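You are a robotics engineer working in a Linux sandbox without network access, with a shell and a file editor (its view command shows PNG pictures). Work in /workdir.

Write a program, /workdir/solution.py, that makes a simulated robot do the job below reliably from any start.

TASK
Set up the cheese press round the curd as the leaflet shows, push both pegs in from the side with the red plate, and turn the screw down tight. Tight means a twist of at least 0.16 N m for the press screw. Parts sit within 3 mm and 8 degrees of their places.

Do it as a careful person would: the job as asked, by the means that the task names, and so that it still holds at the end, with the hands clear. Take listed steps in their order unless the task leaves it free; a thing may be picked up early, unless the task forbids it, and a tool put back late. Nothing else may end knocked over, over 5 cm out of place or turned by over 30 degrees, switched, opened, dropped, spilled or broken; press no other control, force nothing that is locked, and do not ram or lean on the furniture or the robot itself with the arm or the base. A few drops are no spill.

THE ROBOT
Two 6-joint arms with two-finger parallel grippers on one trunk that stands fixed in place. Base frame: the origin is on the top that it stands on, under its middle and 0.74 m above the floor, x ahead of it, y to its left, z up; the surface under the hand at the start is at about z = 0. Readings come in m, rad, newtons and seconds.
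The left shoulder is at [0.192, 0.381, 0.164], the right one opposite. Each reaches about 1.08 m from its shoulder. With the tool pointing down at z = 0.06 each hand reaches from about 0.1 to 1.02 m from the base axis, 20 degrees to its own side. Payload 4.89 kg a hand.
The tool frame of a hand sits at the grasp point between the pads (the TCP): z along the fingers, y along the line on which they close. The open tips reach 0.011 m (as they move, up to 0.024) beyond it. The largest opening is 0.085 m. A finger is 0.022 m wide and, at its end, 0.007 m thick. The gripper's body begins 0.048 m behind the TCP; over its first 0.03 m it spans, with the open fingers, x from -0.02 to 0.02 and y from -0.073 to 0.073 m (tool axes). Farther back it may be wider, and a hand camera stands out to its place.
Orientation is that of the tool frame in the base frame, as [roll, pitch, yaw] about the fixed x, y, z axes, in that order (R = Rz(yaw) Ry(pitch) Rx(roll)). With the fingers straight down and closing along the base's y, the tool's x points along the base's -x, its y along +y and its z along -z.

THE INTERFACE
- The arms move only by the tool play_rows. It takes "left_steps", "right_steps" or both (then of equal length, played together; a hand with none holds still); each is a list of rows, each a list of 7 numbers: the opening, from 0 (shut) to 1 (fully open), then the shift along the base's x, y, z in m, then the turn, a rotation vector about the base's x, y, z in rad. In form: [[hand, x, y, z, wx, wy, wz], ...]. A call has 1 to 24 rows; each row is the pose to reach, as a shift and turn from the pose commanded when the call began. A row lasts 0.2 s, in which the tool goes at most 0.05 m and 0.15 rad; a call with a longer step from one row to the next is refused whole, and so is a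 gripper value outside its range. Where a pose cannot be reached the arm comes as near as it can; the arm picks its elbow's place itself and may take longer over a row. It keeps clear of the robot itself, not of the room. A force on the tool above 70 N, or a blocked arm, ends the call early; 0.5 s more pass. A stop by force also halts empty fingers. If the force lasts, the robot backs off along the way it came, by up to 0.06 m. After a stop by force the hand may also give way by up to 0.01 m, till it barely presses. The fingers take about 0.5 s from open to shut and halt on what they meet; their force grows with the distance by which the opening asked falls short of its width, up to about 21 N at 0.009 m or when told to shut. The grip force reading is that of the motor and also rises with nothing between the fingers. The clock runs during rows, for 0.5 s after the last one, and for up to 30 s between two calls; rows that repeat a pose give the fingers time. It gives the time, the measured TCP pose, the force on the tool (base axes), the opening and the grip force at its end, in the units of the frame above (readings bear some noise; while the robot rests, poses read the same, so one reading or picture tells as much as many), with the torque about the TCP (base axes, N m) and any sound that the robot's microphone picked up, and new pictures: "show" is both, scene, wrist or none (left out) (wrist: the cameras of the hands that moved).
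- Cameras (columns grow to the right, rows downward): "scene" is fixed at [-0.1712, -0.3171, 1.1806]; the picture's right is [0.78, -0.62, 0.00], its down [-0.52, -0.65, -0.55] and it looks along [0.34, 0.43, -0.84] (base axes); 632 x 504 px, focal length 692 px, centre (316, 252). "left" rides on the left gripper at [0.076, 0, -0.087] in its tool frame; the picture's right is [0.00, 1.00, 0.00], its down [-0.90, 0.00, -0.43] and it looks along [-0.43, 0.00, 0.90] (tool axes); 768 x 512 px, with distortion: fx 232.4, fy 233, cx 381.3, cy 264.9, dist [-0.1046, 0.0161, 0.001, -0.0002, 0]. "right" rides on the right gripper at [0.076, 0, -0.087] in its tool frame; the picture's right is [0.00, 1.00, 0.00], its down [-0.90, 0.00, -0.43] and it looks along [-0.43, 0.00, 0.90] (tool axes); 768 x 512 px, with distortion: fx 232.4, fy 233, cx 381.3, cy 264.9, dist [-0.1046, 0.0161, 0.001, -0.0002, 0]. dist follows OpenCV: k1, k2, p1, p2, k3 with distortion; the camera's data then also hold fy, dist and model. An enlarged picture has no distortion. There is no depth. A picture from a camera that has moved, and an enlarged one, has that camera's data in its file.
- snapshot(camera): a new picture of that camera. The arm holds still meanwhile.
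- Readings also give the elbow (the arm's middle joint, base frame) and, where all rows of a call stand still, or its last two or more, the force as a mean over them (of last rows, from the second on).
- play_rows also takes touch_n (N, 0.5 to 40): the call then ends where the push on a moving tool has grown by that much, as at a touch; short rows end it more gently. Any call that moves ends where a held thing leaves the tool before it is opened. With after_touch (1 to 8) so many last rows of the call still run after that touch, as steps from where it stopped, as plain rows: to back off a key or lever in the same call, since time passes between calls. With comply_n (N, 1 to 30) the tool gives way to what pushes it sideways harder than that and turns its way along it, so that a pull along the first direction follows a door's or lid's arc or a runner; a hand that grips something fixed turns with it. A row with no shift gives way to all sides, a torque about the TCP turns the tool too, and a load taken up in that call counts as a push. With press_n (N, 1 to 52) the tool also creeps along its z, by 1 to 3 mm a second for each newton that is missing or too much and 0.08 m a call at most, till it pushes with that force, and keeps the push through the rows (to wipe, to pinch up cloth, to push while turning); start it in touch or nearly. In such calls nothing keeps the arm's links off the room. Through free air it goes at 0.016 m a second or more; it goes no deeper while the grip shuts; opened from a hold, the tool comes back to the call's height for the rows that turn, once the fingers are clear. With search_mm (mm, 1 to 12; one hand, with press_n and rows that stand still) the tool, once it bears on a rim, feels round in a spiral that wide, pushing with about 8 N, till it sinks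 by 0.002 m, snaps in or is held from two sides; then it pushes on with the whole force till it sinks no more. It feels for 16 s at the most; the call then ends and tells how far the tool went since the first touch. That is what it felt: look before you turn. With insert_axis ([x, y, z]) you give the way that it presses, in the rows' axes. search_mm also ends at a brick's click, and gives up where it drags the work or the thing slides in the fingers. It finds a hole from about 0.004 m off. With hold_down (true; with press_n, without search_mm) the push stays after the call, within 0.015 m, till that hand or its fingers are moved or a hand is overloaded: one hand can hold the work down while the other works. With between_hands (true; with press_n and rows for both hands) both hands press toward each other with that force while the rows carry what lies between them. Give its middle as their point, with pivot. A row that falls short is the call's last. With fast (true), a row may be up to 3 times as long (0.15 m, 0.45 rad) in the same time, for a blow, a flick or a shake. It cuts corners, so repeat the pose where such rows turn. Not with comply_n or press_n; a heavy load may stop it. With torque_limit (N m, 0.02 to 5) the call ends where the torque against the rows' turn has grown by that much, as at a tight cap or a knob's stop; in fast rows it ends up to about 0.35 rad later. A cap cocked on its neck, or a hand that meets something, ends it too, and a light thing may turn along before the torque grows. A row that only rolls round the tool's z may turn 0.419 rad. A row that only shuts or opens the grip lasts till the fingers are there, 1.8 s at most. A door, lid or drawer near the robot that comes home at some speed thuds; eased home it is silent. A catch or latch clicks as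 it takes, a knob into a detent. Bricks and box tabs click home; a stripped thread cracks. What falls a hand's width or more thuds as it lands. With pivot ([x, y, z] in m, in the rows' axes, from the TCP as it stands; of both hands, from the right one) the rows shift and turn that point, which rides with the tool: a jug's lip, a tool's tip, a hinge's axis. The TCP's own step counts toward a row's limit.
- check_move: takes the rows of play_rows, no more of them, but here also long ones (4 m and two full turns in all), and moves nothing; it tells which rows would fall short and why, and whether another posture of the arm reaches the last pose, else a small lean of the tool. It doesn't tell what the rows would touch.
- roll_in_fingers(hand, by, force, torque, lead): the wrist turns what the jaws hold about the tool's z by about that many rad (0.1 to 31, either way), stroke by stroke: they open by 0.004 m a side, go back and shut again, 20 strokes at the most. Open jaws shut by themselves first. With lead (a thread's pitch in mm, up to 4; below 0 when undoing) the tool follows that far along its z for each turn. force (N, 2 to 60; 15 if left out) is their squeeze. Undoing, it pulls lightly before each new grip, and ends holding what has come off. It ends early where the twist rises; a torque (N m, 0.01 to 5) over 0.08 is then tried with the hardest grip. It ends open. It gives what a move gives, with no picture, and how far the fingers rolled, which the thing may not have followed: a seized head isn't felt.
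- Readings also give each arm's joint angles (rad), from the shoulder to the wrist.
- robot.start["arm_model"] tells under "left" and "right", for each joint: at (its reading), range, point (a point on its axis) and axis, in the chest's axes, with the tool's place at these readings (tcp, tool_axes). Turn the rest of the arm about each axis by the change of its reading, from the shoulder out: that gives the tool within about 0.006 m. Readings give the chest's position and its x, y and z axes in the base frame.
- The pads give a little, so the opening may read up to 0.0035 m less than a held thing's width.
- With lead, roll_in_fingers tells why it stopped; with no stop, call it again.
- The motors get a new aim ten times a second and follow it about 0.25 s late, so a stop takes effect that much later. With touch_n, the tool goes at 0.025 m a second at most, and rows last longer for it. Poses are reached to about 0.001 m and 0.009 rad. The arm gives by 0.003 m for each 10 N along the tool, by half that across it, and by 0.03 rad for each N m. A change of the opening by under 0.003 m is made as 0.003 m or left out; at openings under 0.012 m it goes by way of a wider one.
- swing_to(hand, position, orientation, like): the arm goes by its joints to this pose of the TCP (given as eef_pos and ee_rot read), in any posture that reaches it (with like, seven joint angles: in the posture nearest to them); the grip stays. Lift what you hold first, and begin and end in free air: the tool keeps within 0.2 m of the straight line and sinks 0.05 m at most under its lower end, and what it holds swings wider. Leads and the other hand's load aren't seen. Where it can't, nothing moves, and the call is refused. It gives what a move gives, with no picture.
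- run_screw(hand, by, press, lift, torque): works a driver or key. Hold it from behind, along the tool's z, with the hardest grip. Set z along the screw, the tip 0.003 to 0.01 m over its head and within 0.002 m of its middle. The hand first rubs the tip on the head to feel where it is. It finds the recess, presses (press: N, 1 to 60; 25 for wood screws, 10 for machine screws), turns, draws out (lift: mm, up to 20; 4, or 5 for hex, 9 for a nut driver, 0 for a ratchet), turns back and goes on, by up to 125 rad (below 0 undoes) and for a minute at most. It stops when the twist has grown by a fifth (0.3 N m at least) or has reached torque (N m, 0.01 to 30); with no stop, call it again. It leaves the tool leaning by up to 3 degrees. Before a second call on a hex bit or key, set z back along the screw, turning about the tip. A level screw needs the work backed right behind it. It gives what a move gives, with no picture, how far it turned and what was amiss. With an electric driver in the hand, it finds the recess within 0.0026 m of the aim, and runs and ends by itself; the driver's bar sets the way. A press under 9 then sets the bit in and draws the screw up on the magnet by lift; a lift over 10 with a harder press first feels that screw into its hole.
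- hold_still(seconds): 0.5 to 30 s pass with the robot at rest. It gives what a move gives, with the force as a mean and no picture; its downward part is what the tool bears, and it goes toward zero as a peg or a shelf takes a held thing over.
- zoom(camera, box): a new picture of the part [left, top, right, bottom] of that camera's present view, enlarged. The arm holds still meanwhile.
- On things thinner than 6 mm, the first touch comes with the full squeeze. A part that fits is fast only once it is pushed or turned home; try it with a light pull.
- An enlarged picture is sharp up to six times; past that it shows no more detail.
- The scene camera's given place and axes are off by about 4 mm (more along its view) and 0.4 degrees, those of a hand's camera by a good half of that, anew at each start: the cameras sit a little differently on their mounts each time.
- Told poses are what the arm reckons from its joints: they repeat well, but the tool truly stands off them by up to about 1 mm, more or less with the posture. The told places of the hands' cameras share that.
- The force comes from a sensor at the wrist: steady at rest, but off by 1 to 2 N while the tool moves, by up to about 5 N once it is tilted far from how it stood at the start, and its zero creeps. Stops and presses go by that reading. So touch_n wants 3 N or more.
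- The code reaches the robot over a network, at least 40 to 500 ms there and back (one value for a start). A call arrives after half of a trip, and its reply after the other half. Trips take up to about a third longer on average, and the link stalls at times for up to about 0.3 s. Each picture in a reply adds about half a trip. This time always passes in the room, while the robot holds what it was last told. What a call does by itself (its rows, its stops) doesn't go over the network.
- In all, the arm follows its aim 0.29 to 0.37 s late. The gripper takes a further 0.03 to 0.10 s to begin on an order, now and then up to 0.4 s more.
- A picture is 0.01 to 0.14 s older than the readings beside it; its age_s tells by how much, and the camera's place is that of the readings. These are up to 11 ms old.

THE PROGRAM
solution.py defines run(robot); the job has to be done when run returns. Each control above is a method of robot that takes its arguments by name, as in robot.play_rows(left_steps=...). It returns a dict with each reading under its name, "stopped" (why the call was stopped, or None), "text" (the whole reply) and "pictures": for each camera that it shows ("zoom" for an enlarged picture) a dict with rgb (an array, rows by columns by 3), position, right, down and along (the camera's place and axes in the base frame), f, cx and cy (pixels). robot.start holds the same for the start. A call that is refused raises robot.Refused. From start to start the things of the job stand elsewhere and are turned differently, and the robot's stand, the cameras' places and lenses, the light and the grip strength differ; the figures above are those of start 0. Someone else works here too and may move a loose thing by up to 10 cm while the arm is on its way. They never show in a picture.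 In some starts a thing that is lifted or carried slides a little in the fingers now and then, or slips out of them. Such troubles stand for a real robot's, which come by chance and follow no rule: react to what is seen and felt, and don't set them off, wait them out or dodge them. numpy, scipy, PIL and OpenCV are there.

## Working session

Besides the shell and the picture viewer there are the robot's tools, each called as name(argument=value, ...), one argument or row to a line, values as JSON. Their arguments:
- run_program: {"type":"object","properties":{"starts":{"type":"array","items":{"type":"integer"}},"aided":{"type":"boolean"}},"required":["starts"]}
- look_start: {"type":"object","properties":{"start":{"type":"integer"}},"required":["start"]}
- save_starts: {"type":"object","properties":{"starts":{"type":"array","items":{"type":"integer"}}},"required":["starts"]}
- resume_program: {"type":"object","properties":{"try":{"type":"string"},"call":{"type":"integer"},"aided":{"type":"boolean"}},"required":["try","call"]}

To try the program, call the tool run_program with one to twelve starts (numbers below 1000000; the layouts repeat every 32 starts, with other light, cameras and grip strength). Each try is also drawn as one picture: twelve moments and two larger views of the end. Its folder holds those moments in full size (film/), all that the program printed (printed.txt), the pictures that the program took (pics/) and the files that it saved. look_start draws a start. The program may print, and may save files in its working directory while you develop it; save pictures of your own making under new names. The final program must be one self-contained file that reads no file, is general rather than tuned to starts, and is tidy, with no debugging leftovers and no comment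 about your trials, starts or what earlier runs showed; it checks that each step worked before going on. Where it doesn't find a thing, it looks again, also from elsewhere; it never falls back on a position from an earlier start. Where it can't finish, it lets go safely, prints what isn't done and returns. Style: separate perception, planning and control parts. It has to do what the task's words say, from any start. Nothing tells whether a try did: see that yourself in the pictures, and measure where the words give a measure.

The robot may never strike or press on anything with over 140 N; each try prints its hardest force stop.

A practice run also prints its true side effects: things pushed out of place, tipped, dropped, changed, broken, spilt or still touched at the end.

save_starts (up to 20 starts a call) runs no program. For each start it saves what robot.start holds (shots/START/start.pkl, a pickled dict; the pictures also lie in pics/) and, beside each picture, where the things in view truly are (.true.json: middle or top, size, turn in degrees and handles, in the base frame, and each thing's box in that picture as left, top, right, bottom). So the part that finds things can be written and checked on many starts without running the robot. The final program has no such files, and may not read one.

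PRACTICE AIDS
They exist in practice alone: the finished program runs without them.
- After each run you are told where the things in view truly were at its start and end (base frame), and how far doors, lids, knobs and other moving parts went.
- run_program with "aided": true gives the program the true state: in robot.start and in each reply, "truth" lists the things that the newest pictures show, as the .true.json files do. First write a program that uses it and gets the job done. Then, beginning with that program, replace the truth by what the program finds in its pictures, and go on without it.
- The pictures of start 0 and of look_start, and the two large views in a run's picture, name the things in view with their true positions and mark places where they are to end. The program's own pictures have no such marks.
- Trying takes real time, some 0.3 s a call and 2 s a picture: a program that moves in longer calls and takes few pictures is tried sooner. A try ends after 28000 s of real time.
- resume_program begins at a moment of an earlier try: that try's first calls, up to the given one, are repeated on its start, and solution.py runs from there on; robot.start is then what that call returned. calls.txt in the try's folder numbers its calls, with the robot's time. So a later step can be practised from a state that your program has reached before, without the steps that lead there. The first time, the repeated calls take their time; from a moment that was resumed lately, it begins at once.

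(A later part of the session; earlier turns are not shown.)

```bash
cd /workdir && cat src/40_scene.py src/50_kinematics.py src/52_routes.py
```

```text
# ======================================================================================
# Perception: what is known of the table
# ======================================================================================

OPEN_PADS = Body([Block((-0.011, 0.04255, -0.027), (0.011, 0.04915, 0.0104), place=turn(Z, a)) for a in (0, np.pi)],
                 spacing=1.5 * MM)


class Thing:
    """A thing of a known kind. T is its pose, or None while it is in a hand or its whereabouts are unknown.

    A part that sits in the press is `fitted`; `side` then tells the two posts and the two pegs apart."""

    def __init__(self, kind):
        self.kind, self.body = kind, BODIES[kind]
        self.T, self.held, self.fitted, self.side = None, False, False, 0

    @property
    def middle(self):
        return apply(self.T, self.body.middle)

    @property
    def corners(self):
        return corners_of(self.body, self.T)


class Scene:
    """The kit's parts, the other known things, and a map of whatever else stands on the table."""

    LOW, HIGH, CELL = np.array([-0.1, -0.95, 0.0]), np.array([0.7, 0.9, 0.4]), 0.005
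    WALL = 0.715

    def __init__(self, bases):
        self.parts = [Thing(kind) for kind in KIT]
        self.bystanders = [Thing(kind) for kind in BYSTANDERS]
        self.base = self.parts[0]
        self.stand = stand_capsules(bases)
        self.left_edge = 0.45
        self.heights = self.clutter = None

    def known(self, ignore=()):
        return [thing for thing in self.parts + self.bystanders if thing.T is not None and thing not in ignore]

    def scenery(self, ignore=()):
        return [(thing.body, thing.T) for thing in self.known(ignore)]

    def of_kind(self, *kinds):
        return [thing for thing in self.parts + self.bystanders if thing.kind in kinds]

    def missing(self):
        return [part for part in self.parts if part.T is None and not part.held]

    def loose(self):
        return [part for part in self.parts[1:] if part.T is not None and not part.fitted]

    def fitted(self, kind, side=0):
        return next((part for part in self.parts if part.fitted and part.kind == kind and part.side == side), None)

    def press(self):
        return [self.base] + [part for part in self.parts if part.fitted]

    def move_press(self, T):
        """Puts the base at a new pose, together with all that sits on it."""
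        change = T @ inverse(self.base.T)
        for part in self.press():
            part.T = change @ part.T

    def distance(self, points, within, ignore=()):
        """How far points are from things, the wall and the doorway beside the table; a lower bound beyond `within`."""
        flat = points.reshape(-1, 3)
        within = np.broadcast_to(within, points.shape[:-1]).ravel()
        free = np.minimum(self.WALL - flat[:, 0], np.maximum(flat[:, 0] - 0.03, self.left_edge + 0.12 - flat[:, 1]))
        low = np.flatnonzero(flat[:, 2] < 0.29 + within)
        if self.clutter is not None:
            cells = (flat[low] - self.LOW) / self.CELL
            free[low] = np.minimum(free[low], ndimage.map_coordinates(self.clutter, cells.T, order=1, mode="nearest"))
        for thing in self.known(ignore):
            offset = flat[low] - thing.middle
            near = low[np.einsum("ij,ij->i", offset, offset) < (thing.body.radius + within[low]) ** 2]
            if len(near):
                free[near] = np.minimum(free[near], thing.body.depth(apply(inverse(thing.T), flat[near]), within[near]))
        return free.reshape(points.shape[:-1])

    # ---- finding things anew

    def find(self, things, views, least, low=LOW, high=HIGH, propped=False):
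        """Looks in the views for those of the things whose whereabouts are unknown."""
        things = [thing for thing in things if thing.T is None and not thing.held]
        kinds = [thing.kind for thing in things]
        for sighting in find_things(views, kinds, self.known(), low[:2], high[:2], least, propped) if things else ():
            next(thing for thing in things if thing.kind == sighting.kind and thing.T is None).T = sighting.T

    def take_stock(self, views):
        """Finds all things in views of the whole table: first the plainest, which serve to align the cameras."""
        for thing in self.known():
            thing.T = None
        self.find(self.of_kind("base", "hoop", "dish", "drainer", "holder", "saucer"), views, 0.58)
        landmarks = {thing: resting_guess(thing.kind, thing.T) for thing in self.known()}
        if len(landmarks) > 2:
            fit_edges(list(landmarks.values()), views, (), (5 * MM, 2.5 * MM, 1.5 * MM), list({view.camera for view in views}))
        for thing, guess in landmarks.items():
            thing.T = guess.T
        self.find(self.of_kind("leaflet", "beam", "base"), views, 0.55)
        for least in (0.65, 0.52):
            self.find(self.parts + self.bystanders, views, least)
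        self.map_rest(views)

    def map_rest(self, views):
        """Maps the table's left edge and all that is not among the known things."""
        self.left_edge, heights = map_table(views, self.known(), self.LOW[:2], self.HIGH[:2], self.CELL)
        self.set_clutter(heights)

    def set_clutter(self, heights):
        """Takes heights over the table's cells as obstacles, except where known things stand."""
        covered = np.zeros(heights.shape, np.uint8)
        for thing in self.known():
            cells = np.round((apply(thing.T, skin_of(thing.kind)[0]) - self.LOW) / self.CELL).astype(np.int32)
            cv2.fillConvexPoly(covered, cv2.convexHull(cells[:, [1, 0]].copy()), 1)
        self.heights = np.where(ndimage.binary_dilation(covered, iterations=3), 0, heights)
        solid = np.arange(0, self.HIGH[2], self.CELL) < self.heights[..., None]
        self.clutter = ((ndimage.distance_transform_edt(~solid) - 0.5) * self.CELL).astype(np.float32) if solid.any() else None

    # ---- keeping known things up to date

    def refit(self, thing, views, spread=0.01, give=1.0, load=(), least=DOUBTFUL):
        """Fits a thing from its last pose, keeps the result if it is believable, and gives its score."""
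        give *= 6 if leans(thing.kind, thing.T) and not thing.fitted else 1
        sighting = settle(thing.kind, thing.T, views, self.scenery([thing]) + list(load), spread, give)
        if sighting.score > least:
            if thing is self.base:
                self.move_press(sighting.T)
            thing.T = sighting.T
        return sighting.score

    def relocate(self, thing, views):
        """Looks for a loose thing at and near its last pose; tells whether it was found."""
        scenery, middle = self.scenery([thing]), thing.middle[:2]
        best = best_of([polish(settle(thing.kind, thing.T, views, scenery), views, scenery)]
                       + find_things(views, [thing.kind], self.known([thing]), middle - 0.25, middle + 0.25, DOUBTFUL))
        if best.score > DOUBTFUL:
            thing.T = best.T
        return best.score > DOUBTFUL

    def relocate_press(self, views, load=()):
        """Looks for the base, with all that sits on it, at and near its last pose; tells whether it was found."""
        last, others = self.base.T, self.known(self.press())
        riders = [(part.body, inverse(last) @ part.T) for part in self.press()[1:]]
        layers = Layers(views, [unexplained(view, others) for view in views], last[:2, 3] - 0.3, last[:2, 3] + 0.3)

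        def fit(T):
            for spread in (0.01, 0.003):
                scenery = self.scenery(self.press()) + list(load) + [(body, T @ rider) for body, rider in riders]
                sighting = settle("base", T, views, scenery, spread)
                T = sighting.T
            return sighting

        starts = [T if T[:3, 0] @ last[:3, 0] > 0 else T @ turn(Z, np.pi)
                  for _, T, _ in candidates(layers, "base", rests_of("base")[0], 4)]
        best = best_of(fit(T) for T in [last] + starts)
        if best.score > DOUBTFUL:
            self.move_press(best.T)
        return best.score > DOUBTFUL

    def calibrate(self, camera, carrier, views):
        """Fits a camera's mount to views of the base and of the open pads; tells whether the result is sound."""
        before = camera.correction
        base = resting_guess("base", self.base.T)
        pads = Guess(OPEN_PADS, np.eye(4), [0.4 * MM, 0.1 * MM, 0.5 * MM, 0.002, 0.002, 0.002], np.eye(4), carrier)
        fit_edges([base, pads], views, self.scenery([self.base]), (6 * MM, 3 * MM, 1.5 * MM, MM, 0.6 * MM), [camera])
        if base.support < SURE:
            camera.correction = before
            return False
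        self.move_press(base.T)
        return True

    def review(self, views, low=LOW, high=HIGH):
        """Brings up to date what fresh views show of a region: things may have been moved, knocked or dropped."""
        def showing(thing):
            near = nearest_views(views, thing.kind, thing.T, self.scenery([thing]), 4)
            return near if len(near) > 1 and np.all((thing.middle > low) & (thing.middle < high)) else []

        def colours_agree(thing, least):
            return colour_match(thing.kind, thing.T, showing(thing), self.scenery([thing])) > least

        if self.base.T is not None and showing(self.base) and self.refit(self.base, showing(self.base), 0.003, least=SURE) < SURE:
            self.relocate_press(views)
        for part in self.press()[:0:-1]:
            covered = part.kind in ("drainer", "curd", "follower") and part is not self.press()[-1]
            if not covered and showing(part) and not colours_agree(part, 0.25):
                part.T, part.fitted = None, False
            elif part.kind in ("beam", "peg", "screw") and showing(part):
                self.refit(part, showing(part), 0.002, 0.5)
        doubted = {}
        for thing in self.known(self.press()):
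            if showing(thing) and self.refit(thing, showing(thing)) < 0.6:
                doubted[thing] = thing.T if colours_agree(thing, 0.5) else None
                thing.T = None
        for least, propped in ((0.65, False), (0.6, True), (0.52, False)):
            self.find(self.missing() + [thing for thing in doubted if thing in self.bystanders], views, least, low, high, propped)
        for thing, T in doubted.items():
            if thing.T is None and T is not None and all(overlap(Sighting(thing.kind, T, 0), o) < 0.1 for o in self.known()):
                thing.T = T
        if self.heights is not None:
            self.set_clutter(self.heights)
# ======================================================================================
# Planning: kinematics
# ======================================================================================


class Kinematics:
    """Closed-form kinematics of one arm; the left arm is the mirror image of the right."""

    JOINTS = [0, 1, 3, 4, 5, 6]

    def __init__(self, model, chest):
        point = np.array(model["point"])[self.JOINTS] + chest
        axis = np.array(model["axis"])[self.JOINTS]
        self.mirror = np.array([1.0, np.sign(axis[0, 2]), 1.0])
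        self.limits = np.array(model["range"])[self.JOINTS] + [0.04, -0.04]
        self.base = point[0]
        across = axis[1] * self.mirror[1]
        self.shoulder_offset, self.elbow_offset, _, self.wrist_offset = (point[1:5] - self.base) @ across
        self.upper_arm = np.linalg.norm(np.cross(point[2] - point[1], across))
        self.forearm = np.linalg.norm(np.cross(point[3] - point[2], across))
        self.wrist = abs((point[5] - point[4]) @ axis[4])
        self.hand = abs((np.array(model["tcp"]) + chest - point[4]) @ axis[5])

    def chain(self, q):
        """For rows of joint angles: named points and directions of the arm, and the tool's poses."""
        q = np.atleast_2d(q)
        cos, sin = (lambda a: np.cos(a)[:, None]), (lambda a: np.sin(a)[:, None])
        out, side = cos(q[:, 0]) * X + sin(q[:, 0]) * Y, cos(q[:, 0]) * Y - sin(q[:, 0]) * X
        pitch, lean = q[:, 1] + q[:, 2] - q[:, 3], q[:, 4] - np.pi / 2
        link = cos(pitch) * out - sin(pitch) * Z
        tool_z = -cos(lean) * (sin(pitch) * out + cos(pitch) * Z) - sin(lean) * side
        tool_x = -cos(q[:, 5]) * link - sin(q[:, 5]) * np.cross(tool_z, link)
        elbow = self.upper_arm * (sin(q[:, 1]) * out + cos(q[:, 1]) * Z)
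        wrist = elbow + self.forearm * (sin(q[:, 1] + q[:, 2]) * out + cos(q[:, 1] + q[:, 2]) * Z)
        knuckle = wrist + self.wrist_offset * side + self.wrist * link
        side, link, tool_z, tool_x, elbow, wrist, knuckle = (
            v * self.mirror for v in (side, link, tool_z, tool_x, elbow, wrist, knuckle))
        T = np.tile(np.eye(4), (len(q), 1, 1))
        T[:, :3] = np.stack([tool_x, np.cross(tool_z, tool_x), tool_z, self.base + knuckle + self.hand * tool_z], -1)
        return dict(side=side, link=link, elbow=self.base + elbow, wrist=self.base + wrist,
                    knuckle=self.base + knuckle, tool=T)

    def forward(self, q):
        return self.chain(q)["tool"][0]

    def solve(self, poses):
        """Joint angles, elbow up, for one or more tool poses; NaN where there are none."""
        T = np.reshape(poses, (-1, 4, 4))
        tool_x, tool_z = T[:, :3, 0] * self.mirror, T[:, :3, 2] * self.mirror
        knuckle = (T[:, :3, 3] - self.base) * self.mirror - self.hand * tool_z
        dot = lambda a, b: np.sum(a * b, -1)
        with np.errstate(invalid="ignore", divide="ignore"):
            pan = wrap(np.arctan2(knuckle[:, 1], knuckle[:, 0])
                       - np.arcsin(self.wrist_offset / np.hypot(knuckle[:, 0], knuckle[:, 1])))
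            out = np.outer(np.cos(pan), X) + np.outer(np.sin(pan), Y)
            lean = np.arcsin(np.clip(-dot(tool_z, np.cross(Z, out)), -1, 1))
            pitch = np.arctan2(-dot(tool_z, out), -tool_z[:, 2])
            link = np.cos(pitch)[:, None] * out - np.outer(np.sin(pitch), Z)
            wrist = knuckle - self.wrist * link
            roll = np.arctan2(-dot(tool_x, np.cross(tool_z, link)), -dot(tool_x, link))
        q = self.from_polar(np.column_stack([pan, dot(wrist, out), wrist[:, 2], pitch, lean, roll]))
        return q if np.ndim(poses) == 3 else q[0]

    def to_polar(self, q):
        """A posture as pan, the wrist's reach and height, and the hand's pitch, lean and roll."""
        lengths, angles = np.array([self.upper_arm, self.forearm]), np.array([q[1], q[1] + q[2]])
        return np.array([q[0], lengths @ np.sin(angles), lengths @ np.cos(angles), q[1] + q[2] - q[3],
                         q[4] - np.pi / 2, q[5]])

    def from_polar(self, rows):
        pan, far, high, pitch, lean, roll = rows.T
        with np.errstate(invalid="ignore"):
            elbow = np.arccos((far ** 2 + high ** 2 - self.upper_arm ** 2 - self.forearm ** 2)
                              / (2 * self.upper_arm * self.forearm))
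            shoulder = np.arctan2(far, high) - np.arctan2(self.forearm * np.sin(elbow),
                                                          self.upper_arm + self.forearm * np.cos(elbow))
            q = np.column_stack([pan, shoulder, elbow, shoulder + elbow - pitch, lean + np.pi / 2, roll])
            usable = np.all((q > self.limits[:, 0]) & (q < self.limits[:, 1]), 1) & (elbow > 0.3) & (np.abs(lean) < 1.25)
        q[~usable] = np.nan
        return q

    def sweep(self, a, b):
        """Closely spaced joint angles from one polar posture to another."""
        travel = np.abs(b - a) @ [max(a[1], b[1]) + 0.2, 1, 1, 0.35, 0.35, 0.12]
        return self.from_polar(a + np.linspace(0, 1, int(travel / 0.012) + 2)[:, None] * (b - a))
# ======================================================================================
# Planning: clearance and routes
# ======================================================================================

Load = namedtuple("Load", "thing T")


@lru_cache(None)
def load_spheres(kind):
    points = BODIES[kind].skin(7 * MM)[0]
    points = points[np.linspace(0, len(points) - 1, min(len(points), 140)).astype(int)]
    return np.column_stack([points, np.zeros(len(points)), np.full(len(points), 0.5 * MM)])


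class Mover:
    """One arm with a given opening and load, checked against the scene."""

    LINK_SPHERES = (4, 12, 4, 12, 5, 4, 4)
    LINK_MARGINS = np.repeat([0.004, 0.01, 0.012, 0.012, 0.012, 0.012, 0.012], LINK_SPHERES)

    def __init__(self, scene, kinematics, gap, load=None, ignore=(), others=()):
        self.scene, self.kinematics, self.others = scene, kinematics, list(others)
        self.ignore = set(ignore) | ({load.thing} if load else set())
        self.hand = hand_spheres(round(gap / MM))
        if load:
            carried = load_spheres(load.thing.kind)
            self.hand = np.vstack([self.hand, np.column_stack([apply(load.T, carried[:, :3]), carried[:, 3:]])])

    def spheres(self, q):
        """Centres (pose, sphere, 3), radii and margins of the spheres that stand for arm, hand and load."""
        centres, radii = [], []
        for (start, end, radius), n in zip(arm_capsules(self.kinematics, q), self.LINK_SPHERES):
            centres.append(start[:, None] + np.linspace(0, 1, n)[:, None] * (end - start)[:, None])
            radii += [radius] * n
        tool = self.kinematics.chain(q)["tool"]
        centres.append(np.einsum("nij,sj->nsi", tool[:, :3, :3], self.hand[:, :3]) + tool[:, None, :3, 3])
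        return (np.concatenate(centres, 1), np.append(radii, self.hand[:, 3]),
                np.append(self.LINK_MARGINS, self.hand[:, 4]))

    def room(self, q, floor=1.0):
        """For rows of joint angles: the room left beyond the margins; that over the table counts `floor` times."""
        q = np.atleast_2d(q)
        room = np.full(len(q), -1.0)
        usable = ~np.isnan(q).any(1)
        if not usable.any():
            return room
        centres, radii, margins = self.spheres(q[usable])
        needed = radii + margins
        free = self.scene.distance(centres, needed + 0.03, self.ignore) - needed
        free = np.minimum(free, floor * (centres[..., 2] - needed))
        links = np.cumsum(self.LINK_SPHERES)
        for capsule in self.scene.stand:
            free[:, links[2]:] = np.minimum(free, capsule.depth(centres) - needed - 0.004)[:, links[2]:]
        for capsule in self.others:
            free = np.minimum(free, capsule.depth(centres) - needed - 0.015)
        inner, outer = slice(0, links[1]), slice(links[4], None)
        between = np.linalg.norm(centres[:, outer, None] - centres[:, None, inner][:, :, ::2], axis=-1)
        free[:, outer] = np.minimum(free[:, outer], (between - radii[inner][::2]).min(2) - needed[outer] - 0.004)
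        forearm, hand = slice(links[2], links[3]), slice(links[6], None)
        between = np.linalg.norm(centres[:, hand, None] - centres[:, None, forearm][:, :, 3::2], axis=-1)
        free[:, hand] = np.minimum(free[:, hand], between.min(2) - radii[links[2]] - needed[hand])
        room[usable] = free.min(1)
        return room

    def room_on(self, lines):
        """The least room on each line of tool poses; negative also where a joint would have to jump."""
        q = self.kinematics.solve(lines.reshape(-1, 4, 4)).reshape(*lines.shape[:2], 6)
        room = np.where(np.abs(np.diff(q, axis=1, prepend=q[:, :1])).max((1, 2)) < 0.5, 1.0, -1.0)
        for steps in (q[:, :1], q[:, 1:]):
            live = room >= 0
            if live.any() and steps.shape[1]:
                room[live] = np.minimum(room[live], self.room(steps[live].reshape(-1, 6), 8).reshape(live.sum(), -1).min(1))
        return room

    def route(self, start, goal, spare=(0.02, 0.008, 0.0), thorough=True):
        """Legs (arrays of joint angles) that lead from one posture to another, low and with room to spare."""
        k = self.kinematics
        a, b = k.to_polar(start), k.to_polar(goal)
        end_room = self.room([start, goal])

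        def clear(legs, wanted):
            q = np.vstack(legs)
            if np.isnan(q).any():
                return False
            tool = k.chain(q)["tool"][:, :3, 3]
            limit = np.full(len(q), wanted)
            for end, room in zip((0, -1), end_room):
                away = np.linalg.norm(tool - tool[end], axis=1) + 0.1 * np.abs(q - q[end]).max(1)
                limit = np.minimum(limit, min(room, 0.004) - MM + 0.2 * np.maximum(away - 0.03, 0))
            return all((self.room(q[s]) >= limit[s]).all() for s in (slice(3, None, 6), slice(None)))

        def raised(c, high, far=None):
            c = c.copy()
            c[2] = max(c[2], high)
            c[1] = min(c[1] if far is None else far, np.sqrt(max(0.79 ** 2 - c[2] ** 2, 0)))
            return c

        def candidates():
            yield [a, b]
            heights = min(a[2], b[2]) + np.array([0.04, 0.08, 0.12, 0.16, 0.2, 0.25, 0.3, 0.36])
            for high in heights:
                yield [a, raised(a, high), raised(b, high), b]
            for high, far in itertools.product(heights[1::2], (0.35, 0.5, 0.22)):
                yield [a, raised(a, high), raised(a, high, far), raised(b, high, far), raised(b, high), b]
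            rng = np.random.default_rng(0)
            for _ in range(40 * thorough):
                via = raised(a + rng.uniform(-0.2, 1.2, 6) * (b - a), rng.uniform(0.25, 0.5), rng.uniform(0.2, 0.6))
                yield [a, raised(a, a[2] + rng.uniform(0, 0.25)), via, raised(b, b[2] + rng.uniform(0, 0.25)), b]

        for wanted in spare:
            for corners in candidates():
                legs = [k.sweep(c, d) for c, d in zip(corners, corners[1:]) if np.abs(c - d).max() > 1e-4]
                if not legs or clear(legs, wanted):
                    return legs
        return None
```

```bash
cd /workdir && cat src/54_grasps.py src/55_places.py src/56_transfers.py
```

```text
# ======================================================================================
# Planning: grasps
# ======================================================================================

Grasp = namedtuple("Grasp", "T width gap cost")
Grasp.__doc__ = "The tool's pose in the part's frame, the width held, the gap on the way in, and a penalty."


def pinch(tip, approach, closing, width, cost):
    """Grasps with the finger tips at a point, with more or less play; lengths in millimetres."""
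    T = frame(MM * np.asarray(tip, float) - finger_reach(width * MM) * approach, approach, np.cross(closing, approach))
    gaps = {min((width + 2 * play) * MM, FULL_GAP): extra for play, extra in ((2, 1.5), (3.5, 0.5), (9, 0.0))}
    return [Grasp(T, width * MM, gap, cost + extra) for gap, extra in gaps.items()]


def leaning(lowest, depth, width, tilts, closing=Y, up=Z, offset=0.0, cost=0.0):
    """Grasps across the line along `up`, leaning from it by the given degrees; the pads stay above `lowest`.

    A positive lean brings the camera's side of the hand down."""
    across, found = np.cross(closing, up), []
    for tilt in np.radians(tilts):
        approach = np.sin(tilt) * across - np.cos(tilt) * up
        tip = (offset + depth * np.sin(tilt)) * across + (lowest + 11 * abs(np.sin(tilt))) * up
        found += pinch(tip, approach, closing, width, cost + abs(tilt))
    return found


def both_ways(grasps):
    return grasps + [grasp._replace(T=grasp.T @ turn(Z, np.pi)) for grasp in grasps]


def grasp_catalogue(kind):
    slight, wide = (0, -20, 20), (0, -20, 20, -45, 45, -65, 65)
    if kind == "dish":
        wall = unit([0, 7.6, 22])
        return both_ways([grasp for t in np.radians([0, -15, 15, -30, 30]) for grasp in pinch(
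            np.array([0, 52.4, 11.5]) + 11 * abs(np.sin(t)) * wall, np.sin(t) * X - np.cos(t) * wall, np.cross(wall, X), 4.7, abs(t))])
    if kind == "drainer":
        return leaning(10, 4, 75.5, (0,)) + leaning(7, 5, 75.5, (-15, 15, -30, 30), cost=0.6)
    if kind == "post":
        return [grasp for closing, tenon, shank in ((Y, 20, 30), (X, 18, 28)) for grasp in
                leaning(153, 18, tenon, slight + (-40, 40), closing)
                + leaning(104, 9, shank, (-45, 45, -60, 60, -80, 80), closing, cost=0.3)
                + leaning(76, 9, shank, (-60, 60, -80, 80), closing, cost=0.6)]
    if kind == "beam":
        return [grasp for lowest, offset in itertools.product((4, 13), (0, -35, 35)) for grasp in
                leaning(lowest, 8, 36, slight + (-40, 40), offset=offset, cost=abs(offset) / 70 + (lowest - 4) / 20)
                ] + leaning(24.3, 0, 28, (0,), cost=3.0)
    if kind == "peg":
        heads = [grasp for tilt, offset in ((0, 57), (-20, 55.5), (-40, 52), (20, 57), (40, 55)) for grasp in
                 leaning(-5, 5, 15.6, (tilt,), X, Y, offset)]
        return [g._replace(T=g.T @ turn(Z, np.pi)) for g in heads] + [g._replace(cost=g.cost + 0.8) for g in heads]
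    if kind == "screw":
        return [grasp for tilt, cost in ((0, 0), (45, 0), (30, 0.3), (60, 0.2), (75, 0.4), (-75, 0.8))
                for approach in [np.sin(np.radians(tilt)) * X - np.cos(np.radians(tilt)) * Z]
                for grasp in pinch(80 * Z + 8 * approach, approach, Y, 51.8, cost)] + both_ways(
                    pinch([7, 0, 50], X, Y, 11.8, 1.0) + pinch([5, 0, 33], X, Y, 11.8, 1.4)
                    + pinch([-12, 0, 80], X, Z, 15, 2.0))
    lowest, depth, width = {"curd": (15.5, 8, 56), "hoop": (24, 12, 66.8), "follower": (13, 8, 22), "block": (5, 8, 39.6)}[kind]
    return leaning(lowest, depth, width, wide)


@lru_cache(None)
def grasps_for(kind):
    """The grasps in which nothing of the hand but its fingers touches the part, the plainest first."""
    def fits(grasp):
        spheres = hand_spheres(round(grasp.width / MM))
        spheres = spheres[spheres[:, 4] > 2 * MM]
        return (BODIES[kind].depth(apply(grasp.T, spheres[:, :3])) > spheres[:, 3] + 1.5 * MM).all()

    return sorted(filter(fits, grasp_catalogue(kind)), key=lambda grasp: grasp.cost)
# ======================================================================================
# Planning: where the parts belong
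# ======================================================================================

Place = namedtuple("Place", "T way entry side")
Place.__doc__ = "A part's goal pose, and the way it moves into it and from how far; `side` is None for a spot on the table."

Fit = namedtuple("Fit", "entry play slack pushes")
Fit.__doc__ = """How a part goes in: its travel (mm), the room for opening the fingers (mm), how far short of home it
may be let go (mm), and the pushes to try on it (N)."""

FITS = {"dish": Fit(10, 3.7, 2, (4,)), "drainer": Fit(10, 1.7, 2, (4, 7)), "curd": Fit(18, 4, 3, ()),
        "hoop": Fit(41, 4, 2, (4, 7)), "follower": Fit(21, 4, 2.5, (4,)), "block": Fit(17, 4, 2.5, (4, 7)),
        "post": Fit(29, 8, 2, (4, 9, 16)), "beam": Fit(53, 6, 2, (4, 8, 14)), "peg": Fit(42, 4, 22, (5,)),
        "screw": Fit(50, 4, 24, (4, 8))}

# For each part on the press's axis: the part that centres it, and its height over that part in millimetres.
STACK = {"dish": ("base", 36), "drainer": ("dish", 3.8), "curd": ("drainer", 5), "hoop": ("drainer", 5),
         "follower": ("hoop", 36), "block": ("follower", 21.3), "screw": ("beam", -16.3)}


def supports_of(scene, kind, side):
    """The parts besides the base that settle where a part has to go."""
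    if kind == "peg":
        return [scene.fitted("post", side), scene.fitted("beam")]
    return [] if kind in ("dish", "post", "beam") else [scene.fitted(STACK[kind][0])]


def place_of(scene, kind, side=0):
    """Where a part belongs in the press as it stands."""
    base, supports, way = scene.base.T, supports_of(scene, kind, side), -Z
    if kind == "post":
        T = base @ shift(side * POST_SPAN, 0, BASE_TOP - POST_FOOT)
    elif kind == "beam":
        T = base @ shift((BASE_TOP - POST_FOOT + POST_SHOULDER) * Z)
    elif kind == "peg":
        post, beam = supports
        hole, way = apply(post.T, POST_HOLE * Z), unit(beam.T[:3, 1] * [1, 1, 0])
        to_beam_side = (apply(beam.T, [side * POST_SPAN, -BEAM_SIDE, 0]) - hole) @ way
        T = frame(hole + (to_beam_side + PEG_SHAFT) * way, -way, base[:3, 0])
    else:
        T = frame(apply(supports[0].T if supports else base, STACK[kind][1] * MM * Z), Z, base[:3, 0])
    return Place(T, way, FITS[kind].entry * MM, side)


def open_places(scene, kind):
    return [place_of(scene, kind, side) for side in ((-1, 1) if KIT.count(kind) > 1 else (0,)) if not scene.fitted(kind, side)]


def next_kind(scene):
    """The kind of part that the leaflet calls for next, or None once all are in."""
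    return next((kind for kind in KIT[1:] if not all(part.fitted for part in scene.of_kind(kind))), None)


def misfit(kind, T, place):
    """How a part at the pose T stands off a place: short of home along the way in, across that way, and in angle."""
    middle = BODIES[kind].middle
    offset = apply(place.T, middle) - apply(T, middle)
    short = offset @ place.way
    axes = (2, 0) if kind in FOLDS else (2,)
    angle = max(angle_between(T[:3, a] * (np.sign(T[:3, a] @ place.T[:3, a]) if a == 0 or kind in ("curd", "hoop") else 1),
                              place.T[:3, a]) for a in axes)
    return short, np.linalg.norm(offset - short * place.way), angle


def seat(scene, part):
    """Books a part as fitted if it sits in one of its open places; tells whether it does."""
    kind = part.kind
    for place in open_places(scene, kind):
        short, across, angle = misfit(kind, part.T, place)
        if (-(0.014 if kind == "screw" else 3 * MM) < short < (FITS[kind].slack + 0.5) * MM
                and across < (1.6 * MM if kind in ("dish", "curd") else 2.5 * MM) and angle < np.radians(6)):
            if kind not in ("peg", "screw"):
                aside = (part.middle - apply(place.T, part.body.middle)) * [1, 1, 0]
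                part.T = shift(aside * (kind in STACK)) @ place.T
            part.fitted, part.side = True, place.side
            return True
    return False


def table_places(scene, thing, near):
    """Places on the bare table where a thing could be set down, the roomiest and nearest first."""
    spots = np.array(list(itertools.product(np.arange(0.1, 0.52, 0.02), np.arange(-0.5, scene.left_edge - 0.08, 0.02), [0.01])))
    room = np.min([scene.distance(spots, 0.25, [thing])] + [capsule.depth(spots) - 0.03 for capsule in scene.stand], 0)
    merit = np.minimum(room, thing.body.radius + 0.06) - 0.1 * np.linalg.norm(spots - near * [1, 1, 0], axis=1)
    for _ in range(6):
        spot = spots[np.argmax(merit)]
        merit[np.linalg.norm(spots - spot, axis=1) < 0.09] = -1
        for rest in rests_of(thing.kind)[:-1 if thing.kind == "peg" else None]:
            if thing.kind in ("peg", "screw") and rest[2, 2] > 0.99:
                continue
            for yaw in np.arange(1 if abs(rest[2, 2]) > 0.99 and thing.kind not in FOLDS else 8) * 3 * np.pi / 4:
                T = shift(*spot[:2], 0) @ turn(Z, yaw) @ rest
                if scene.distance(apply(T, skin_of(thing.kind)[0][::5]), 0.03, [thing]).min() > 0.015:
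                    yield Place(T, -Z, 0.008, None)
# ======================================================================================
# Planning: which hand takes which part, and how
# ======================================================================================

STANDOFF, LIFT, HOVER = 0.075, 0.06, 0.02

Transfer = namedtuple("Transfer", "cost arm thing grasp tool place parking")


def slide(poses, directions, distances):
    """For each pose, the poses shifted along its direction by the distances."""
    moved = np.repeat(poses[:, None], len(distances), 1)
    moved[..., :3, 3] += np.asarray(distances)[:, None] * np.reshape(directions, (-1, 1, 3))
    return moved


def best_tool(kinematics, tools, checks):
    """The cost and index of the best of the tool poses; each check is a mover and the lines it must pass."""
    room = np.where(tools[:, 2, 2] < 0.1, 1.0, -1.0)
    for mover, lines, credit in checks:
        live = room >= 0
        if live.any():
            found = mover.room_on(lines[live])
            room[live] = np.minimum(room[live], np.where(found < 0, found, found + credit))
    q = kinematics.solve(tools)
    strain = 0.03 * np.abs(q[:, 5]) + 2 * np.maximum(np.abs(q[:, 5]) - 2.6, 0) + np.maximum(0.7 - q[:, 2], 0)
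    crowding = 1.5 * (1 - np.clip(room / 0.012, 0, 1)) ** 2
    cost = np.where(room < 0, np.inf, crowding + strain + 0.8 * (1 + tools[:, 2, 2]) + 0.5 * np.abs(tools[:, 2, 1]))
    return cost.min(), int(np.argmin(cost))


def grasp_frame(thing):
    """A thing's pose, less the roll of a round thing that lies on its side."""
    T = thing.T
    return frame(T[:3, 3], T[:3, 2], Z) if thing.kind not in FOLDS and abs(T[2, 2]) < 0.9 else T


def best_pick(arm, thing, grasp):
    """The cost of the best way for an arm to take a thing with a grasp, and the tool's pose for it."""
    tools = grasp_frame(thing) @ symmetries(thing.kind) @ grasp.T
    tools = tools[(tools[:, 2, 2] < -0.35) & (np.abs(tools[:, 2, 1]) < 0.4)]
    if not len(tools):
        return np.inf, None
    cost, best = best_tool(arm.kinematics, tools, [
        (arm.mover(grasp.gap, None, [thing]), slide(tools, -tools[:, :3, 2], np.linspace(0, STANDOFF, 7)), 0),
        (arm.mover(grasp.width, None, [thing]), tools[:, None], 0),
        (arm.mover(grasp.width, Load(thing, inverse(grasp.T))), slide(tools, Z, np.linspace(LIFT, 0.025, 4)), 0.004)])
    return cost, tools[best]


def released_gap(kind, width):
    return min(width + 2 * FITS[kind].play * MM, FULL_GAP)


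def best_place(arm, load, width, place):
    """The cost of the best way to bring a load to its place, and the turn of the part's own that goes with it."""
    turns = symmetries(load.thing.kind)
    tools = place.T @ turns @ inverse(load.T)
    opened = arm.mover(released_gap(load.thing.kind, width), None, [load.thing])
    cost, best = best_tool(arm.kinematics, tools, [
        (opened, slide(tools, -tools[:, :3, 2], np.linspace(0, STANDOFF, 6)), 0),
        (arm.mover(width, None, [load.thing]), slide(tools, -place.way, np.linspace(0, place.entry, 5)), 0),
        (arm.mover(width, load), slide(tools, -place.way, [place.entry + HOVER]), 0.004)])
    return cost, turns[best]


def plan_transfer(arms, things, places, failed=()):
    """The best way of taking one of the things to one of the places, or None; `failed` ones cost more."""
    best = None
    for grasp in grasps_for(things[0].kind):
        if best and grasp.cost > best.cost - 0.6:
            break
        for arm, thing in itertools.product(arms, things):
            cost, tool = best_pick(arm, thing, grasp)
            cost += grasp.cost + 0.7 * sum(t.arm is arm and t.thing is thing and t.grasp is grasp for t in failed)
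            for place in places:
                if cost < (best.cost if best else np.inf):
                    far = distance(tool, place.T) + np.linalg.norm(place.T[:2, 3] - arm.kinematics.base[:2])
                    total = cost + 0.3 * far + best_place(arm, Load(thing, inverse(grasp.T)), grasp.width, place)[0]
                    if total < (best.cost if best else np.inf):
                        best = Transfer(total, arm, thing, grasp, tool, place, arm.other.planned_parking)
    return best


@contextmanager
def imagined(thing, T):
    """Within this, a thing is taken to be somewhere else, or nowhere."""
    true, thing.T = thing.T, T
    try:
        yield
    finally:
        thing.T = true


def can_pick(arms, thing):
    return any(np.isfinite(best_pick(arm, thing, grasp)[0]) for grasp in grasps_for(thing.kind) for arm in arms)


def plan_staging(arms, scene, thing, helps, failed):
    """A transfer of a thing to a spot on the table such that `helps()` is then true, or None."""
    if can_pick(arms, thing):
        for spot in table_places(scene, thing, (thing.middle + scene.base.middle) / 2):
            transfer = plan_transfer(arms, [thing], [spot], failed)
            if transfer:
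                with imagined(thing, spot.T):
                    if helps():
                        return transfer
    return None


def plan_step(rig, kind, failed):
    """The next transfer towards fitting a part of this kind: into the press, to a handier spot, or of what is in its way."""
    scene, arms = rig.scene, rig.arms
    loose = scene.loose()
    things, places = [part for part in loose if part.kind == kind], open_places(scene, kind)

    def direct():
        return plan_transfer(arms, things, places, failed)

    def staged():
        return next(filter(None, (plan_staging(arms, scene, thing, direct, failed) for thing in things)), None)

    def cleared():
        def free():
            return any(can_pick(arms, thing) for thing in things)

        def gap_to(blocker):
            return min(np.linalg.norm(blocker.middle - thing.middle) for thing in things + [scene.base])

        helps = direct if free() else free
        for blocker in sorted((part for part in loose if part not in things), key=gap_to)[:5]:
            with imagined(blocker, None):
                blocks = helps()
            transfer = blocks and plan_staging(arms, scene, blocker, helps, failed)
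            if transfer:
                return transfer
        return None

    options = []
    for extra, plan in ((0.0, direct), (3.5, staged), (7.0, cleared)):
        for further, pans in ((0.0, Arm.PARKING), (2.5, Arm.PARKING_FAR_OUT)):
            if things and all(cost > extra + further + 1 for cost, _ in options):
                with rig.arms_parked(pans):
                    transfer = plan()
                options += [(transfer.cost + extra + further, transfer)] if transfer else []
    return min(options, key=lambda option: option[0])[1] if options else None


def best_hand(rig, plan):
    """The arm for which `plan(arm)`, a cost and a tool pose, comes out best, with that pose and the other arm's parking."""
    for pans in (Arm.PARKING, Arm.PARKING_FAR_OUT):
        with rig.arms_parked(pans):
            options = [(*plan(arm), arm, arm.other.planned_parking) for arm in rig.arms]
        cost, tool, arm, parking = min(options, key=lambda option: option[0] + 0.5 * distance(option[1], option[2].tool))
        if np.isfinite(cost):
            return arm, tool, parking
    return None


def best_push(arm, peg, way):
    """The cost of the best pose in which the shut finger tips meet the head of a peg that is home, and that pose."""
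    head = apply(place_of(arm.rig.scene, "peg", peg.side).T, PEG_LENGTH * Z) - 2 * MM * Z
    tools = []
    for tilt, side in itertools.product(np.radians([15, 35, 0, 55]), (1, -1)):
        R = frame((0, 0, 0), np.sin(tilt) * way - np.cos(tilt) * Z, -side * way)
        tools.append(shift(head - apply(R, [-side * 0.011, 0, finger_reach(0)])) @ R)
    tools, mover = np.array(tools), arm.mover(0, None, [peg])
    behind = shift(-(FITS["peg"].slack + 6) * MM * way) @ tools
    cost, best = best_tool(arm.kinematics, tools, [(mover, slide(tools, -way, np.linspace(0, 0.03, 4)), 0),
                                                   (mover, slide(behind, -tools[:, :3, 2], np.linspace(0, STANDOFF, 5)), 0)])
    return cost, tools[best]


def best_knob_grip(arm, screw, gap):
    """The cost of the best pose for turning the screw's knob from above, and that pose."""
    tools = shift(apply(screw.T, (SCREW_KNOB + 0.009) * Z)) @ TOOL_DOWN @ symmetries("screw")
    cost, best = best_tool(arm.kinematics, tools, [(arm.mover(gap, None, [screw]), slide(tools, Z, np.linspace(-0.01, STANDOFF, 6)), 0)])
    return cost, tools[best]
```

```bash
cd /workdir && cat src/60_arm.py src/70_looking.py
```

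```text
# ======================================================================================
# Control: the arms
# ======================================================================================


class Trouble(Exception):
    """A step did not go as planned; `where` is the spot that wants a new look."""

    def __init__(self, what, where=None):
        super().__init__(what)
        self.where = where


class Unfinished(Exception):
    """The job can't be brought to its end."""


class Arm:
    """One arm with its gripper and camera. `aim` is the pose that its last command leads to."""

    # Angles of the first joint that take the arm out of the other one's way, the best first.
    PARKING = (-1.0, -1.3, -0.7, -0.4, -0.1, 0.2, 0.6)
    PARKING_FAR_OUT = (-1.9, -1.6, -1.3, 0.3, 0.6)

    def __init__(self, rig, name):
        self.rig, self.name = rig, name
        self.kinematics = Kinematics(rig.state["arm_model"][name], rig.state["chest position"])
        self.camera = Camera()
        self.whole_picture = rig.robot.zoom(camera=name, box=[0, 0, *rig.picture_size(name)])["pictures"]["zoom"]
        self.camera.learn_table(self.whole_picture["rgb"])
        self.aim, self.opening, self.load = self.tool, FULL_GAP, None
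        self.planned_parking = None

    def reading(self, what):
        return np.array(self.rig.state[f"{self.name}_{what}"], float)

    @property
    def tool(self):
        return pose(Rotation.from_euler("xyz", self.reading("ee_rot")).as_matrix(), self.reading("eef_pos"))

    @property
    def joints(self):
        limits = self.kinematics.limits
        return np.clip(self.reading("joint angles")[Kinematics.JOINTS], limits[:, 0] + 1e-3, limits[:, 1] - 1e-3)

    @property
    def gap(self):
        return float(self.reading("finger_gap"))

    @property
    def other(self):
        return next(arm for arm in self.rig.arms if arm is not self)

    def capsules(self, q=None):
        """The links and the hand's bulk as capsules."""
        q = self.joints if q is None else q
        T = self.kinematics.forward(q)
        hand = [((0, 0, -0.15), (0, 0, -0.1), 0.043), ((0, -0.045, -0.07), (0, 0.045, -0.07), 0.03),
                ((0, -0.04, -0.01), (0, 0.04, -0.01), 0.03), ((-0.04, 0, -0.1), (0.085, 0, -0.1), 0.028)]
        return ([Capsule(*c) for c in arm_capsules(self.kinematics, q)]
                + [Capsule(apply(T, a), apply(T, b), r) for a, b, r in hand])

    def mover(self, gap, load, ignore=()):
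        """This arm in the scene, with the other one where it stands or is about to be parked."""
        return Mover(self.rig.scene, self.kinematics, gap, load, ignore, self.other.capsules(self.other.planned_parking))

    def play(self, poses, **options):
        """One call through these poses; gives why it stopped, or None."""
        rows = [[min(max(self.opening / FULL_GAP, 0.0), 1.0), *(T[:3, 3] - self.aim[:3, 3]), *rotvec_between(self.aim, T)]
                for T in poses]
        settles = len(poses) > 1 and poses[-1] is poses[-2] and distance(self.aim, poses[-1]) > 1.5 * MM
        stopped = self.rig.call("play_rows", **{f"{self.name}_steps": np.array(rows).tolist()}, **options)["stopped"]
        self.aim = self.tool if stopped or "press_n" in options else blend(poses[-1], self.tool, 0.6 * settles)
        return stopped

    def follow(self, legs, speed=1.0, **options):
        """Goes along legs of closely spaced poses, pausing at their ends; tells whether a touch ended it."""
        rows, last = [], self.aim
        for leg in legs:
            poses = [T for A, B in zip([last] + list(leg), leg) for T in line(A, B, 0.005 * speed, 0.02 * speed)]
            for T, after in zip(poses, poses[1:]):
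                if (distance(last, after) > 0.044 * speed
                        or np.linalg.norm(rotvec_between(last, after)) > 0.135 * min(2 * speed, 1)):
                    rows.append(T)
                    last = T
            last = poses[-1]
            rows += [last, last]
        while rows:
            count = next(n for n in range(min(len(rows), 24), 0, -1)
                         if all(np.linalg.norm(rotvec_between(self.aim, T)) < 2.8 for T in rows[:n]))
            stopped = self.play(rows[:count], **options)
            rows = rows[count:]
            unsteady = stopped and "left the tool" in stopped
            if unsteady:
                self.grip(self.opening)
            if self.load and self.gap < 2 * MM:
                raise self.lost()
            if stopped and "as much as was asked" in stopped:
                return True
            if unsteady:
                raise Trouble(f"the {self.name} hand's grip was unsteady")
            if stopped:
                raise Trouble(f"the {self.name} arm was stopped: {stopped}", self.tool[:3, 3])
        return False

    def go(self, T, speed=1.0, **options):
        return self.follow([[T]], speed, **options)

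    def lost(self):
        """Notes that the load has left the hand."""
        thing, where = self.load.thing, apply(self.tool @ self.load.T, self.load.thing.body.middle)
        thing.held, self.load = False, None
        return Trouble(f"the {thing.kind} slipped out of the {self.name} hand", where)

    def grip(self, opening):
        """Sets the opening and waits for the fingers; a soft thing that gives way may end a call early."""
        self.opening = opening
        for _ in range(3):
            if not self.play([self.aim] * 3):
                break

    def roll(self, angle, torque, pitch):
        """Turns what lies between the fingers, stroke by stroke, following a thread; gives why it stopped, or None."""
        reply = self.rig.call("roll_in_fingers", hand=self.name, by=angle, force=15, torque=torque, lead=pitch / MM)
        self.aim, self.opening = self.tool, self.gap
        return reply["stopped"]

    def route_to(self, T):
        q, mover = self.kinematics.solve(T), self.mover(self.gap, self.load)
        return mover.route(self.joints, q) if mover.room(q)[0] > -2 * MM else None

    def travel(self, T, speed=1.0):
        """Goes to a pose by a free route; tells whether there was one."""
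        legs = self.route_to(T)
        if legs is not None:
            legs = [list(self.kinematics.chain(leg)["tool"][1:]) for leg in legs] or [[T]]
            self.follow(legs[:-1] + [legs[-1][:-1] + [T]], speed)
        return legs is not None

    def move_to(self, T, speed=1.0):
        if not self.travel(T, speed):
            raise Trouble(f"the {self.name} arm found no free route")

    def withdraw(self):
        """Backs the hand out of a tight spot, as far as it can without touching anything."""
        away = Z if self.load else -self.aim[:3, 2]
        mover = self.mover(self.gap, self.load)
        rooms = mover.room(self.kinematics.solve(slide(self.aim[None], away, np.linspace(0, STANDOFF, 6))[0]))
        steps = np.flatnonzero(np.cumprod(rooms > min(rooms[0], 0) - 0.01))
        if rooms[0] < 0.02 and len(steps) > 1:
            self.go(shift(steps[-1] * STANDOFF / 5 * away) @ self.aim, 0.12, touch_n=10)

    def parking(self, pans=PARKING):
        """The best posture out of the way that this arm can get to."""
        mover = Mover(self.rig.scene, self.kinematics, self.gap, self.load)
        for pan, (far, high) in itertools.product(pans, ((0.33, 0.42), (0.2, 0.45))):
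            q = self.kinematics.from_polar(np.array([[pan, far, high, 0, 0, 0]]))[0]
            if mover.room(q)[0] > 0 and mover.route(self.joints, q, (0.0,), thorough=False) is not None:
                return q
        return self.joints

    def park(self, q=None):
        """Makes way for the other arm; tells whether it could."""
        q = self.parking() if q is None else q
        return np.abs(q - self.joints).max() < 0.03 or self.travel(self.kinematics.forward(q))

    def view(self, picture):
        screens = [(capsule, np.eye(4)) for capsule in self.rig.scene.stand]
        for arm in self.rig.arms:
            capsules = arm.capsules()
            screens += [(capsule, np.eye(4)) for capsule in (capsules[:4] if arm is self else capsules[:8] + capsules[10:])]
            screens.append((gripper_body(round(arm.gap / MM)), arm.tool))
        return View(picture, self.camera, self.tool @ CAMERA_MOUNT, {arm.name: arm.tool for arm in self.rig.arms}, screens)

    def look(self, points=None, margin=0.008):
        """A view from the hand's camera: enlarged round the points, or else of all that lies clear of the fingers."""
        whole = self.view(self.whole_picture)
        low, high = whole.size * [0.125, 0], whole.size * [0.875, 0.75]
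        if points is not None:
            pixels = whole.project(np.vstack([points + s * margin * axis for axis in np.eye(3) for s in (-1, 1)]))
            low, high = np.clip([pixels.min(0), pixels.max(0)], 0, whole.size)
        half = whole.size * np.clip(((high - low) / whole.size).max(), 1 / 6, 1) / 2
        middle = np.clip((low + high) / 2, half, whole.size - half)
        box = [int(round(v)) for v in (*(middle - half), *(middle + half))]
        picture = self.rig.robot.zoom(camera=self.name, box=box)["pictures"]["zoom"]
        if points is None:
            self.camera.learn_table(picture["rgb"])
        return self.view(picture)


class Rig:
    """The robot: its latest readings, both arms and the scene before it."""

    def __init__(self, robot):
        self.robot, self.state = robot, dict(robot.start)
        self.arms = [Arm(self, name) for name in ("left", "right")]
        self.scene = Scene([arm.kinematics.base for arm in self.arms])

    def picture_size(self, camera):
        picture = self.robot.start["pictures"].get(camera) or self.robot.snapshot(camera=camera)["pictures"][camera]
        return picture["rgb"].shape[1::-1]

    def call(self, control, **arguments):
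        try:
            reply = getattr(self.robot, control)(**arguments)
        except self.robot.Refused as refusal:
            raise Trouble(f"a move was refused: {refusal}") from refusal
        self.state.update(reply)
        return reply

    @contextmanager
    def arms_parked(self, pans):
        """Within this, each arm is planned as if the other one had made way."""
        for arm, q in [(arm, arm.parking(pans)) for arm in self.arms]:
            arm.planned_parking = q
        try:
            yield
        finally:
            for arm in self.arms:
                arm.planned_parking = None
# ======================================================================================
# Control: moving the cameras to look
# ======================================================================================

# Postures from which an arm's camera covers its half of the table: pan, the wrist's reach, and the hand's pitch.
SURVEY = ((0.85, 0.27, 0.0), (0.5, 0.38, 0.1), (0.15, 0.44, 0.15), (0.15, 0.2, 0.0), (-0.45, 0.4, 0.15),
          (-0.75, 0.17, 0.0), (-1.35, 0.24, 0.0))
SECOND_SURVEY = ((0.7, 0.4, 0.3), (0.55, 0.15, -0.3), (0.3, 0.3, -0.4), (-0.15, 0.42, -0.1), (-0.3, 0.25, -0.4),
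                 (-0.9, 0.35, -0.2), (-1.25, 0.17, -0.4))


def facing(direction, yaw):
    """The tool's orientation in which its camera sees along a direction, clear of the fingers."""
    return frame((0, 0, 0), direction, [np.cos(yaw), np.sin(yaw), 0]) @ turn(X, -0.33) @ inverse(CAMERA_MOUNT)


def travel_to_any(arm, tools):
    """Goes to the first of the poses that the arm can take with room to spare; tells whether there was one."""
    tools = np.array(tools)
    room = arm.mover(arm.gap, arm.load).room(arm.kinematics.solve(tools))
    return any(arm.travel(T) for T in tools[room > 0.012][:3])


def go_to_viewpoint(arm, target, far, tilt, azimuth, yaw=0.0):
    """Goes to see a target from about this side; the angles count from the direction in which the arm reaches."""
    heading = np.arctan2(*(target - arm.kinematics.base)[1::-1])
    ahead, wanted = apply(turn(Z, heading), X), apply(turn(Z, heading + azimuth) @ turn(Y, tilt), Z)
    return travel_to_any(arm, [
        shift(target + (far + more) * unit(wanted + lean * ahead)) @ facing(-wanted - lean * ahead, heading - np.pi / 2 + yaw + twist)
        for lean, more, twist in itertools.product((0, -0.4, 0.4, -0.8), (0, 0.07), (0, -0.6, 0.6, -1.3, 1.3))])


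def look_at_shoulder(arm, pan):
    """Views of the table round the arm's column, where its shoulder will swing, taken with the first joint at `pan`."""
    kinematics, views = arm.kinematics, []
    for far in (0.42, 0.22):
        chain = {name: v[0] for name, v in kinematics.chain(kinematics.from_polar(np.array([[pan, far, 0.45, 0, 0, 0]]))).items()}
        sight = kinematics.base * [1, 1, 0] + 0.2 * chain["side"] + 0.08 * chain["link"] - chain["knuckle"]
        turns = [facing(sight, np.arctan2(chain["link"][1], chain["link"][0]) + yaw) for yaw in (-1.57, -0.8, -2.4)]
        if travel_to_any(arm, [pose(R[:3, :3], chain["knuckle"] + kinematics.hand * R[:3, 2]) for R in turns]):
            views.append(arm.look())
    return views


def survey_with(arm, postures):
    kinematics, views = arm.kinematics, []
    for pan, far, pitch in postures:
        if arm.travel(kinematics.forward(kinematics.from_polar(np.array([[pan, far, 0.42, 0, 0, pan]]))[0]) @ turn(Y, pitch)):
            views.append(arm.look())
    return views


def survey(rig, postures):
    """Views of the whole table."""
    views = []
    for arm in sorted(rig.arms, key=lambda arm: -arm.joints[0]):
        arm.other.park()
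        views += survey_with(arm, postures[::1 if arm.joints[0] > -0.3 else -1])
    return views


def first_survey(rig):
    """Views of the whole table, taken so that no shoulder swings before standing posts have been looked for."""
    scene, views = rig.scene, [arm.look() for arm in rig.arms]
    pans = {arm: arm.joints[0] for arm in rig.arms}
    early = views + [view for arm in rig.arms for view in look_at_shoulder(arm, pans[arm])]
    scene.find(scene.of_kind("post"), early, 0.45)
    for arm in sorted(rig.arms, key=lambda arm: -pans[arm]):
        arm.other.park()
        for pan in np.arange(pans[arm] + 0.7, 0.6, 0.7):
            early += look_at_shoulder(arm, pan)
            scene.find(scene.of_kind("post"), early, 0.45)
        views += survey_with(arm, SURVEY)
    return views


def look_round(rig, spot, radius=0.2):
    """Views of a spot and what lies round it, from several sides."""
    spot, views = np.array([*spot[:2], min(spot[2], 0.1)]), []
    points = spot + radius * np.array([X, -X, Y, -Y])
    for arm in sorted(rig.arms, key=lambda arm: abs(np.linalg.norm(spot - arm.kinematics.base) - 0.45)):
        if len(views) < 3:
            arm.other.park()
            for tilt, azimuth in ((0.5, 1.6), (0.0, 0.0), (0.5, -1.6), (0.45, np.pi)):
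                if go_to_viewpoint(arm, spot, 0.38, tilt, azimuth):
                    views.append(arm.look(points))
    return views


def look_again(rig, spot):
    """Brings the scene up to date round a spot, and over the whole table if a part is then missing."""
    scene = rig.scene
    views = look_round(rig, spot)
    scene.review(views, np.maximum(spot - [0.3, 0.3, 1], scene.LOW), np.minimum(spot + [0.3, 0.3, 1], scene.HIGH))
    if scene.missing():
        search_table(rig, views)


def search_table(rig, views):
    """Looks over the whole table, twice if need be, for what is missing; `views` are still valid ones."""
    for postures in (SURVEY, SECOND_SURVEY):
        views = views + survey(rig, postures)
        rig.scene.review(views)
        if not rig.scene.missing():
            break
    rig.scene.map_rest(views)


def calibrate(arm):
    """Finds how the arm's camera truly sits, from views of the base from all round and of its own finger pads."""
    scene = arm.rig.scene
    arm.other.park()
    for _ in range(2):
        views = []
        for far, tilt, azimuth, yaw in ((0.27, 0.05, 0, 1.5), (0.3, 0.55, -1.6, 0), (0.3, 0.55, 1.6, 0), (0.27, 0.05, 0, -1.5)):
            if go_to_viewpoint(arm, scene.base.middle, far, tilt, azimuth, yaw):
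                views.append(arm.look(scene.base.corners, 0.012))
        pads = arm.look(corners_of(OPEN_PADS, arm.tool), 0.003)
        pads.screens = []
        if len(views) < 2 or scene.calibrate(arm.camera, arm.name, views + [pads]):
            return
        look_again(arm.rig, scene.base.middle)


def explore(rig):
    """Finds the kit and all else on the table, and calibrates the cameras."""
    scene, views = rig.scene, first_survey(rig)
    scene.take_stock(views)
    if scene.missing():
        views += survey(rig, SECOND_SURVEY)
        scene.take_stock(views)
    if scene.base.T is None:
        raise Unfinished("the base was not found")
    for arm in sorted(rig.arms, key=lambda arm: -arm.joints[0]):
        calibrate(arm)
    for thing in scene.known([scene.base]):
        scene.refit(thing, nearest_views(views, thing.kind, thing.T, scene.scenery([thing])), 0.004)
```

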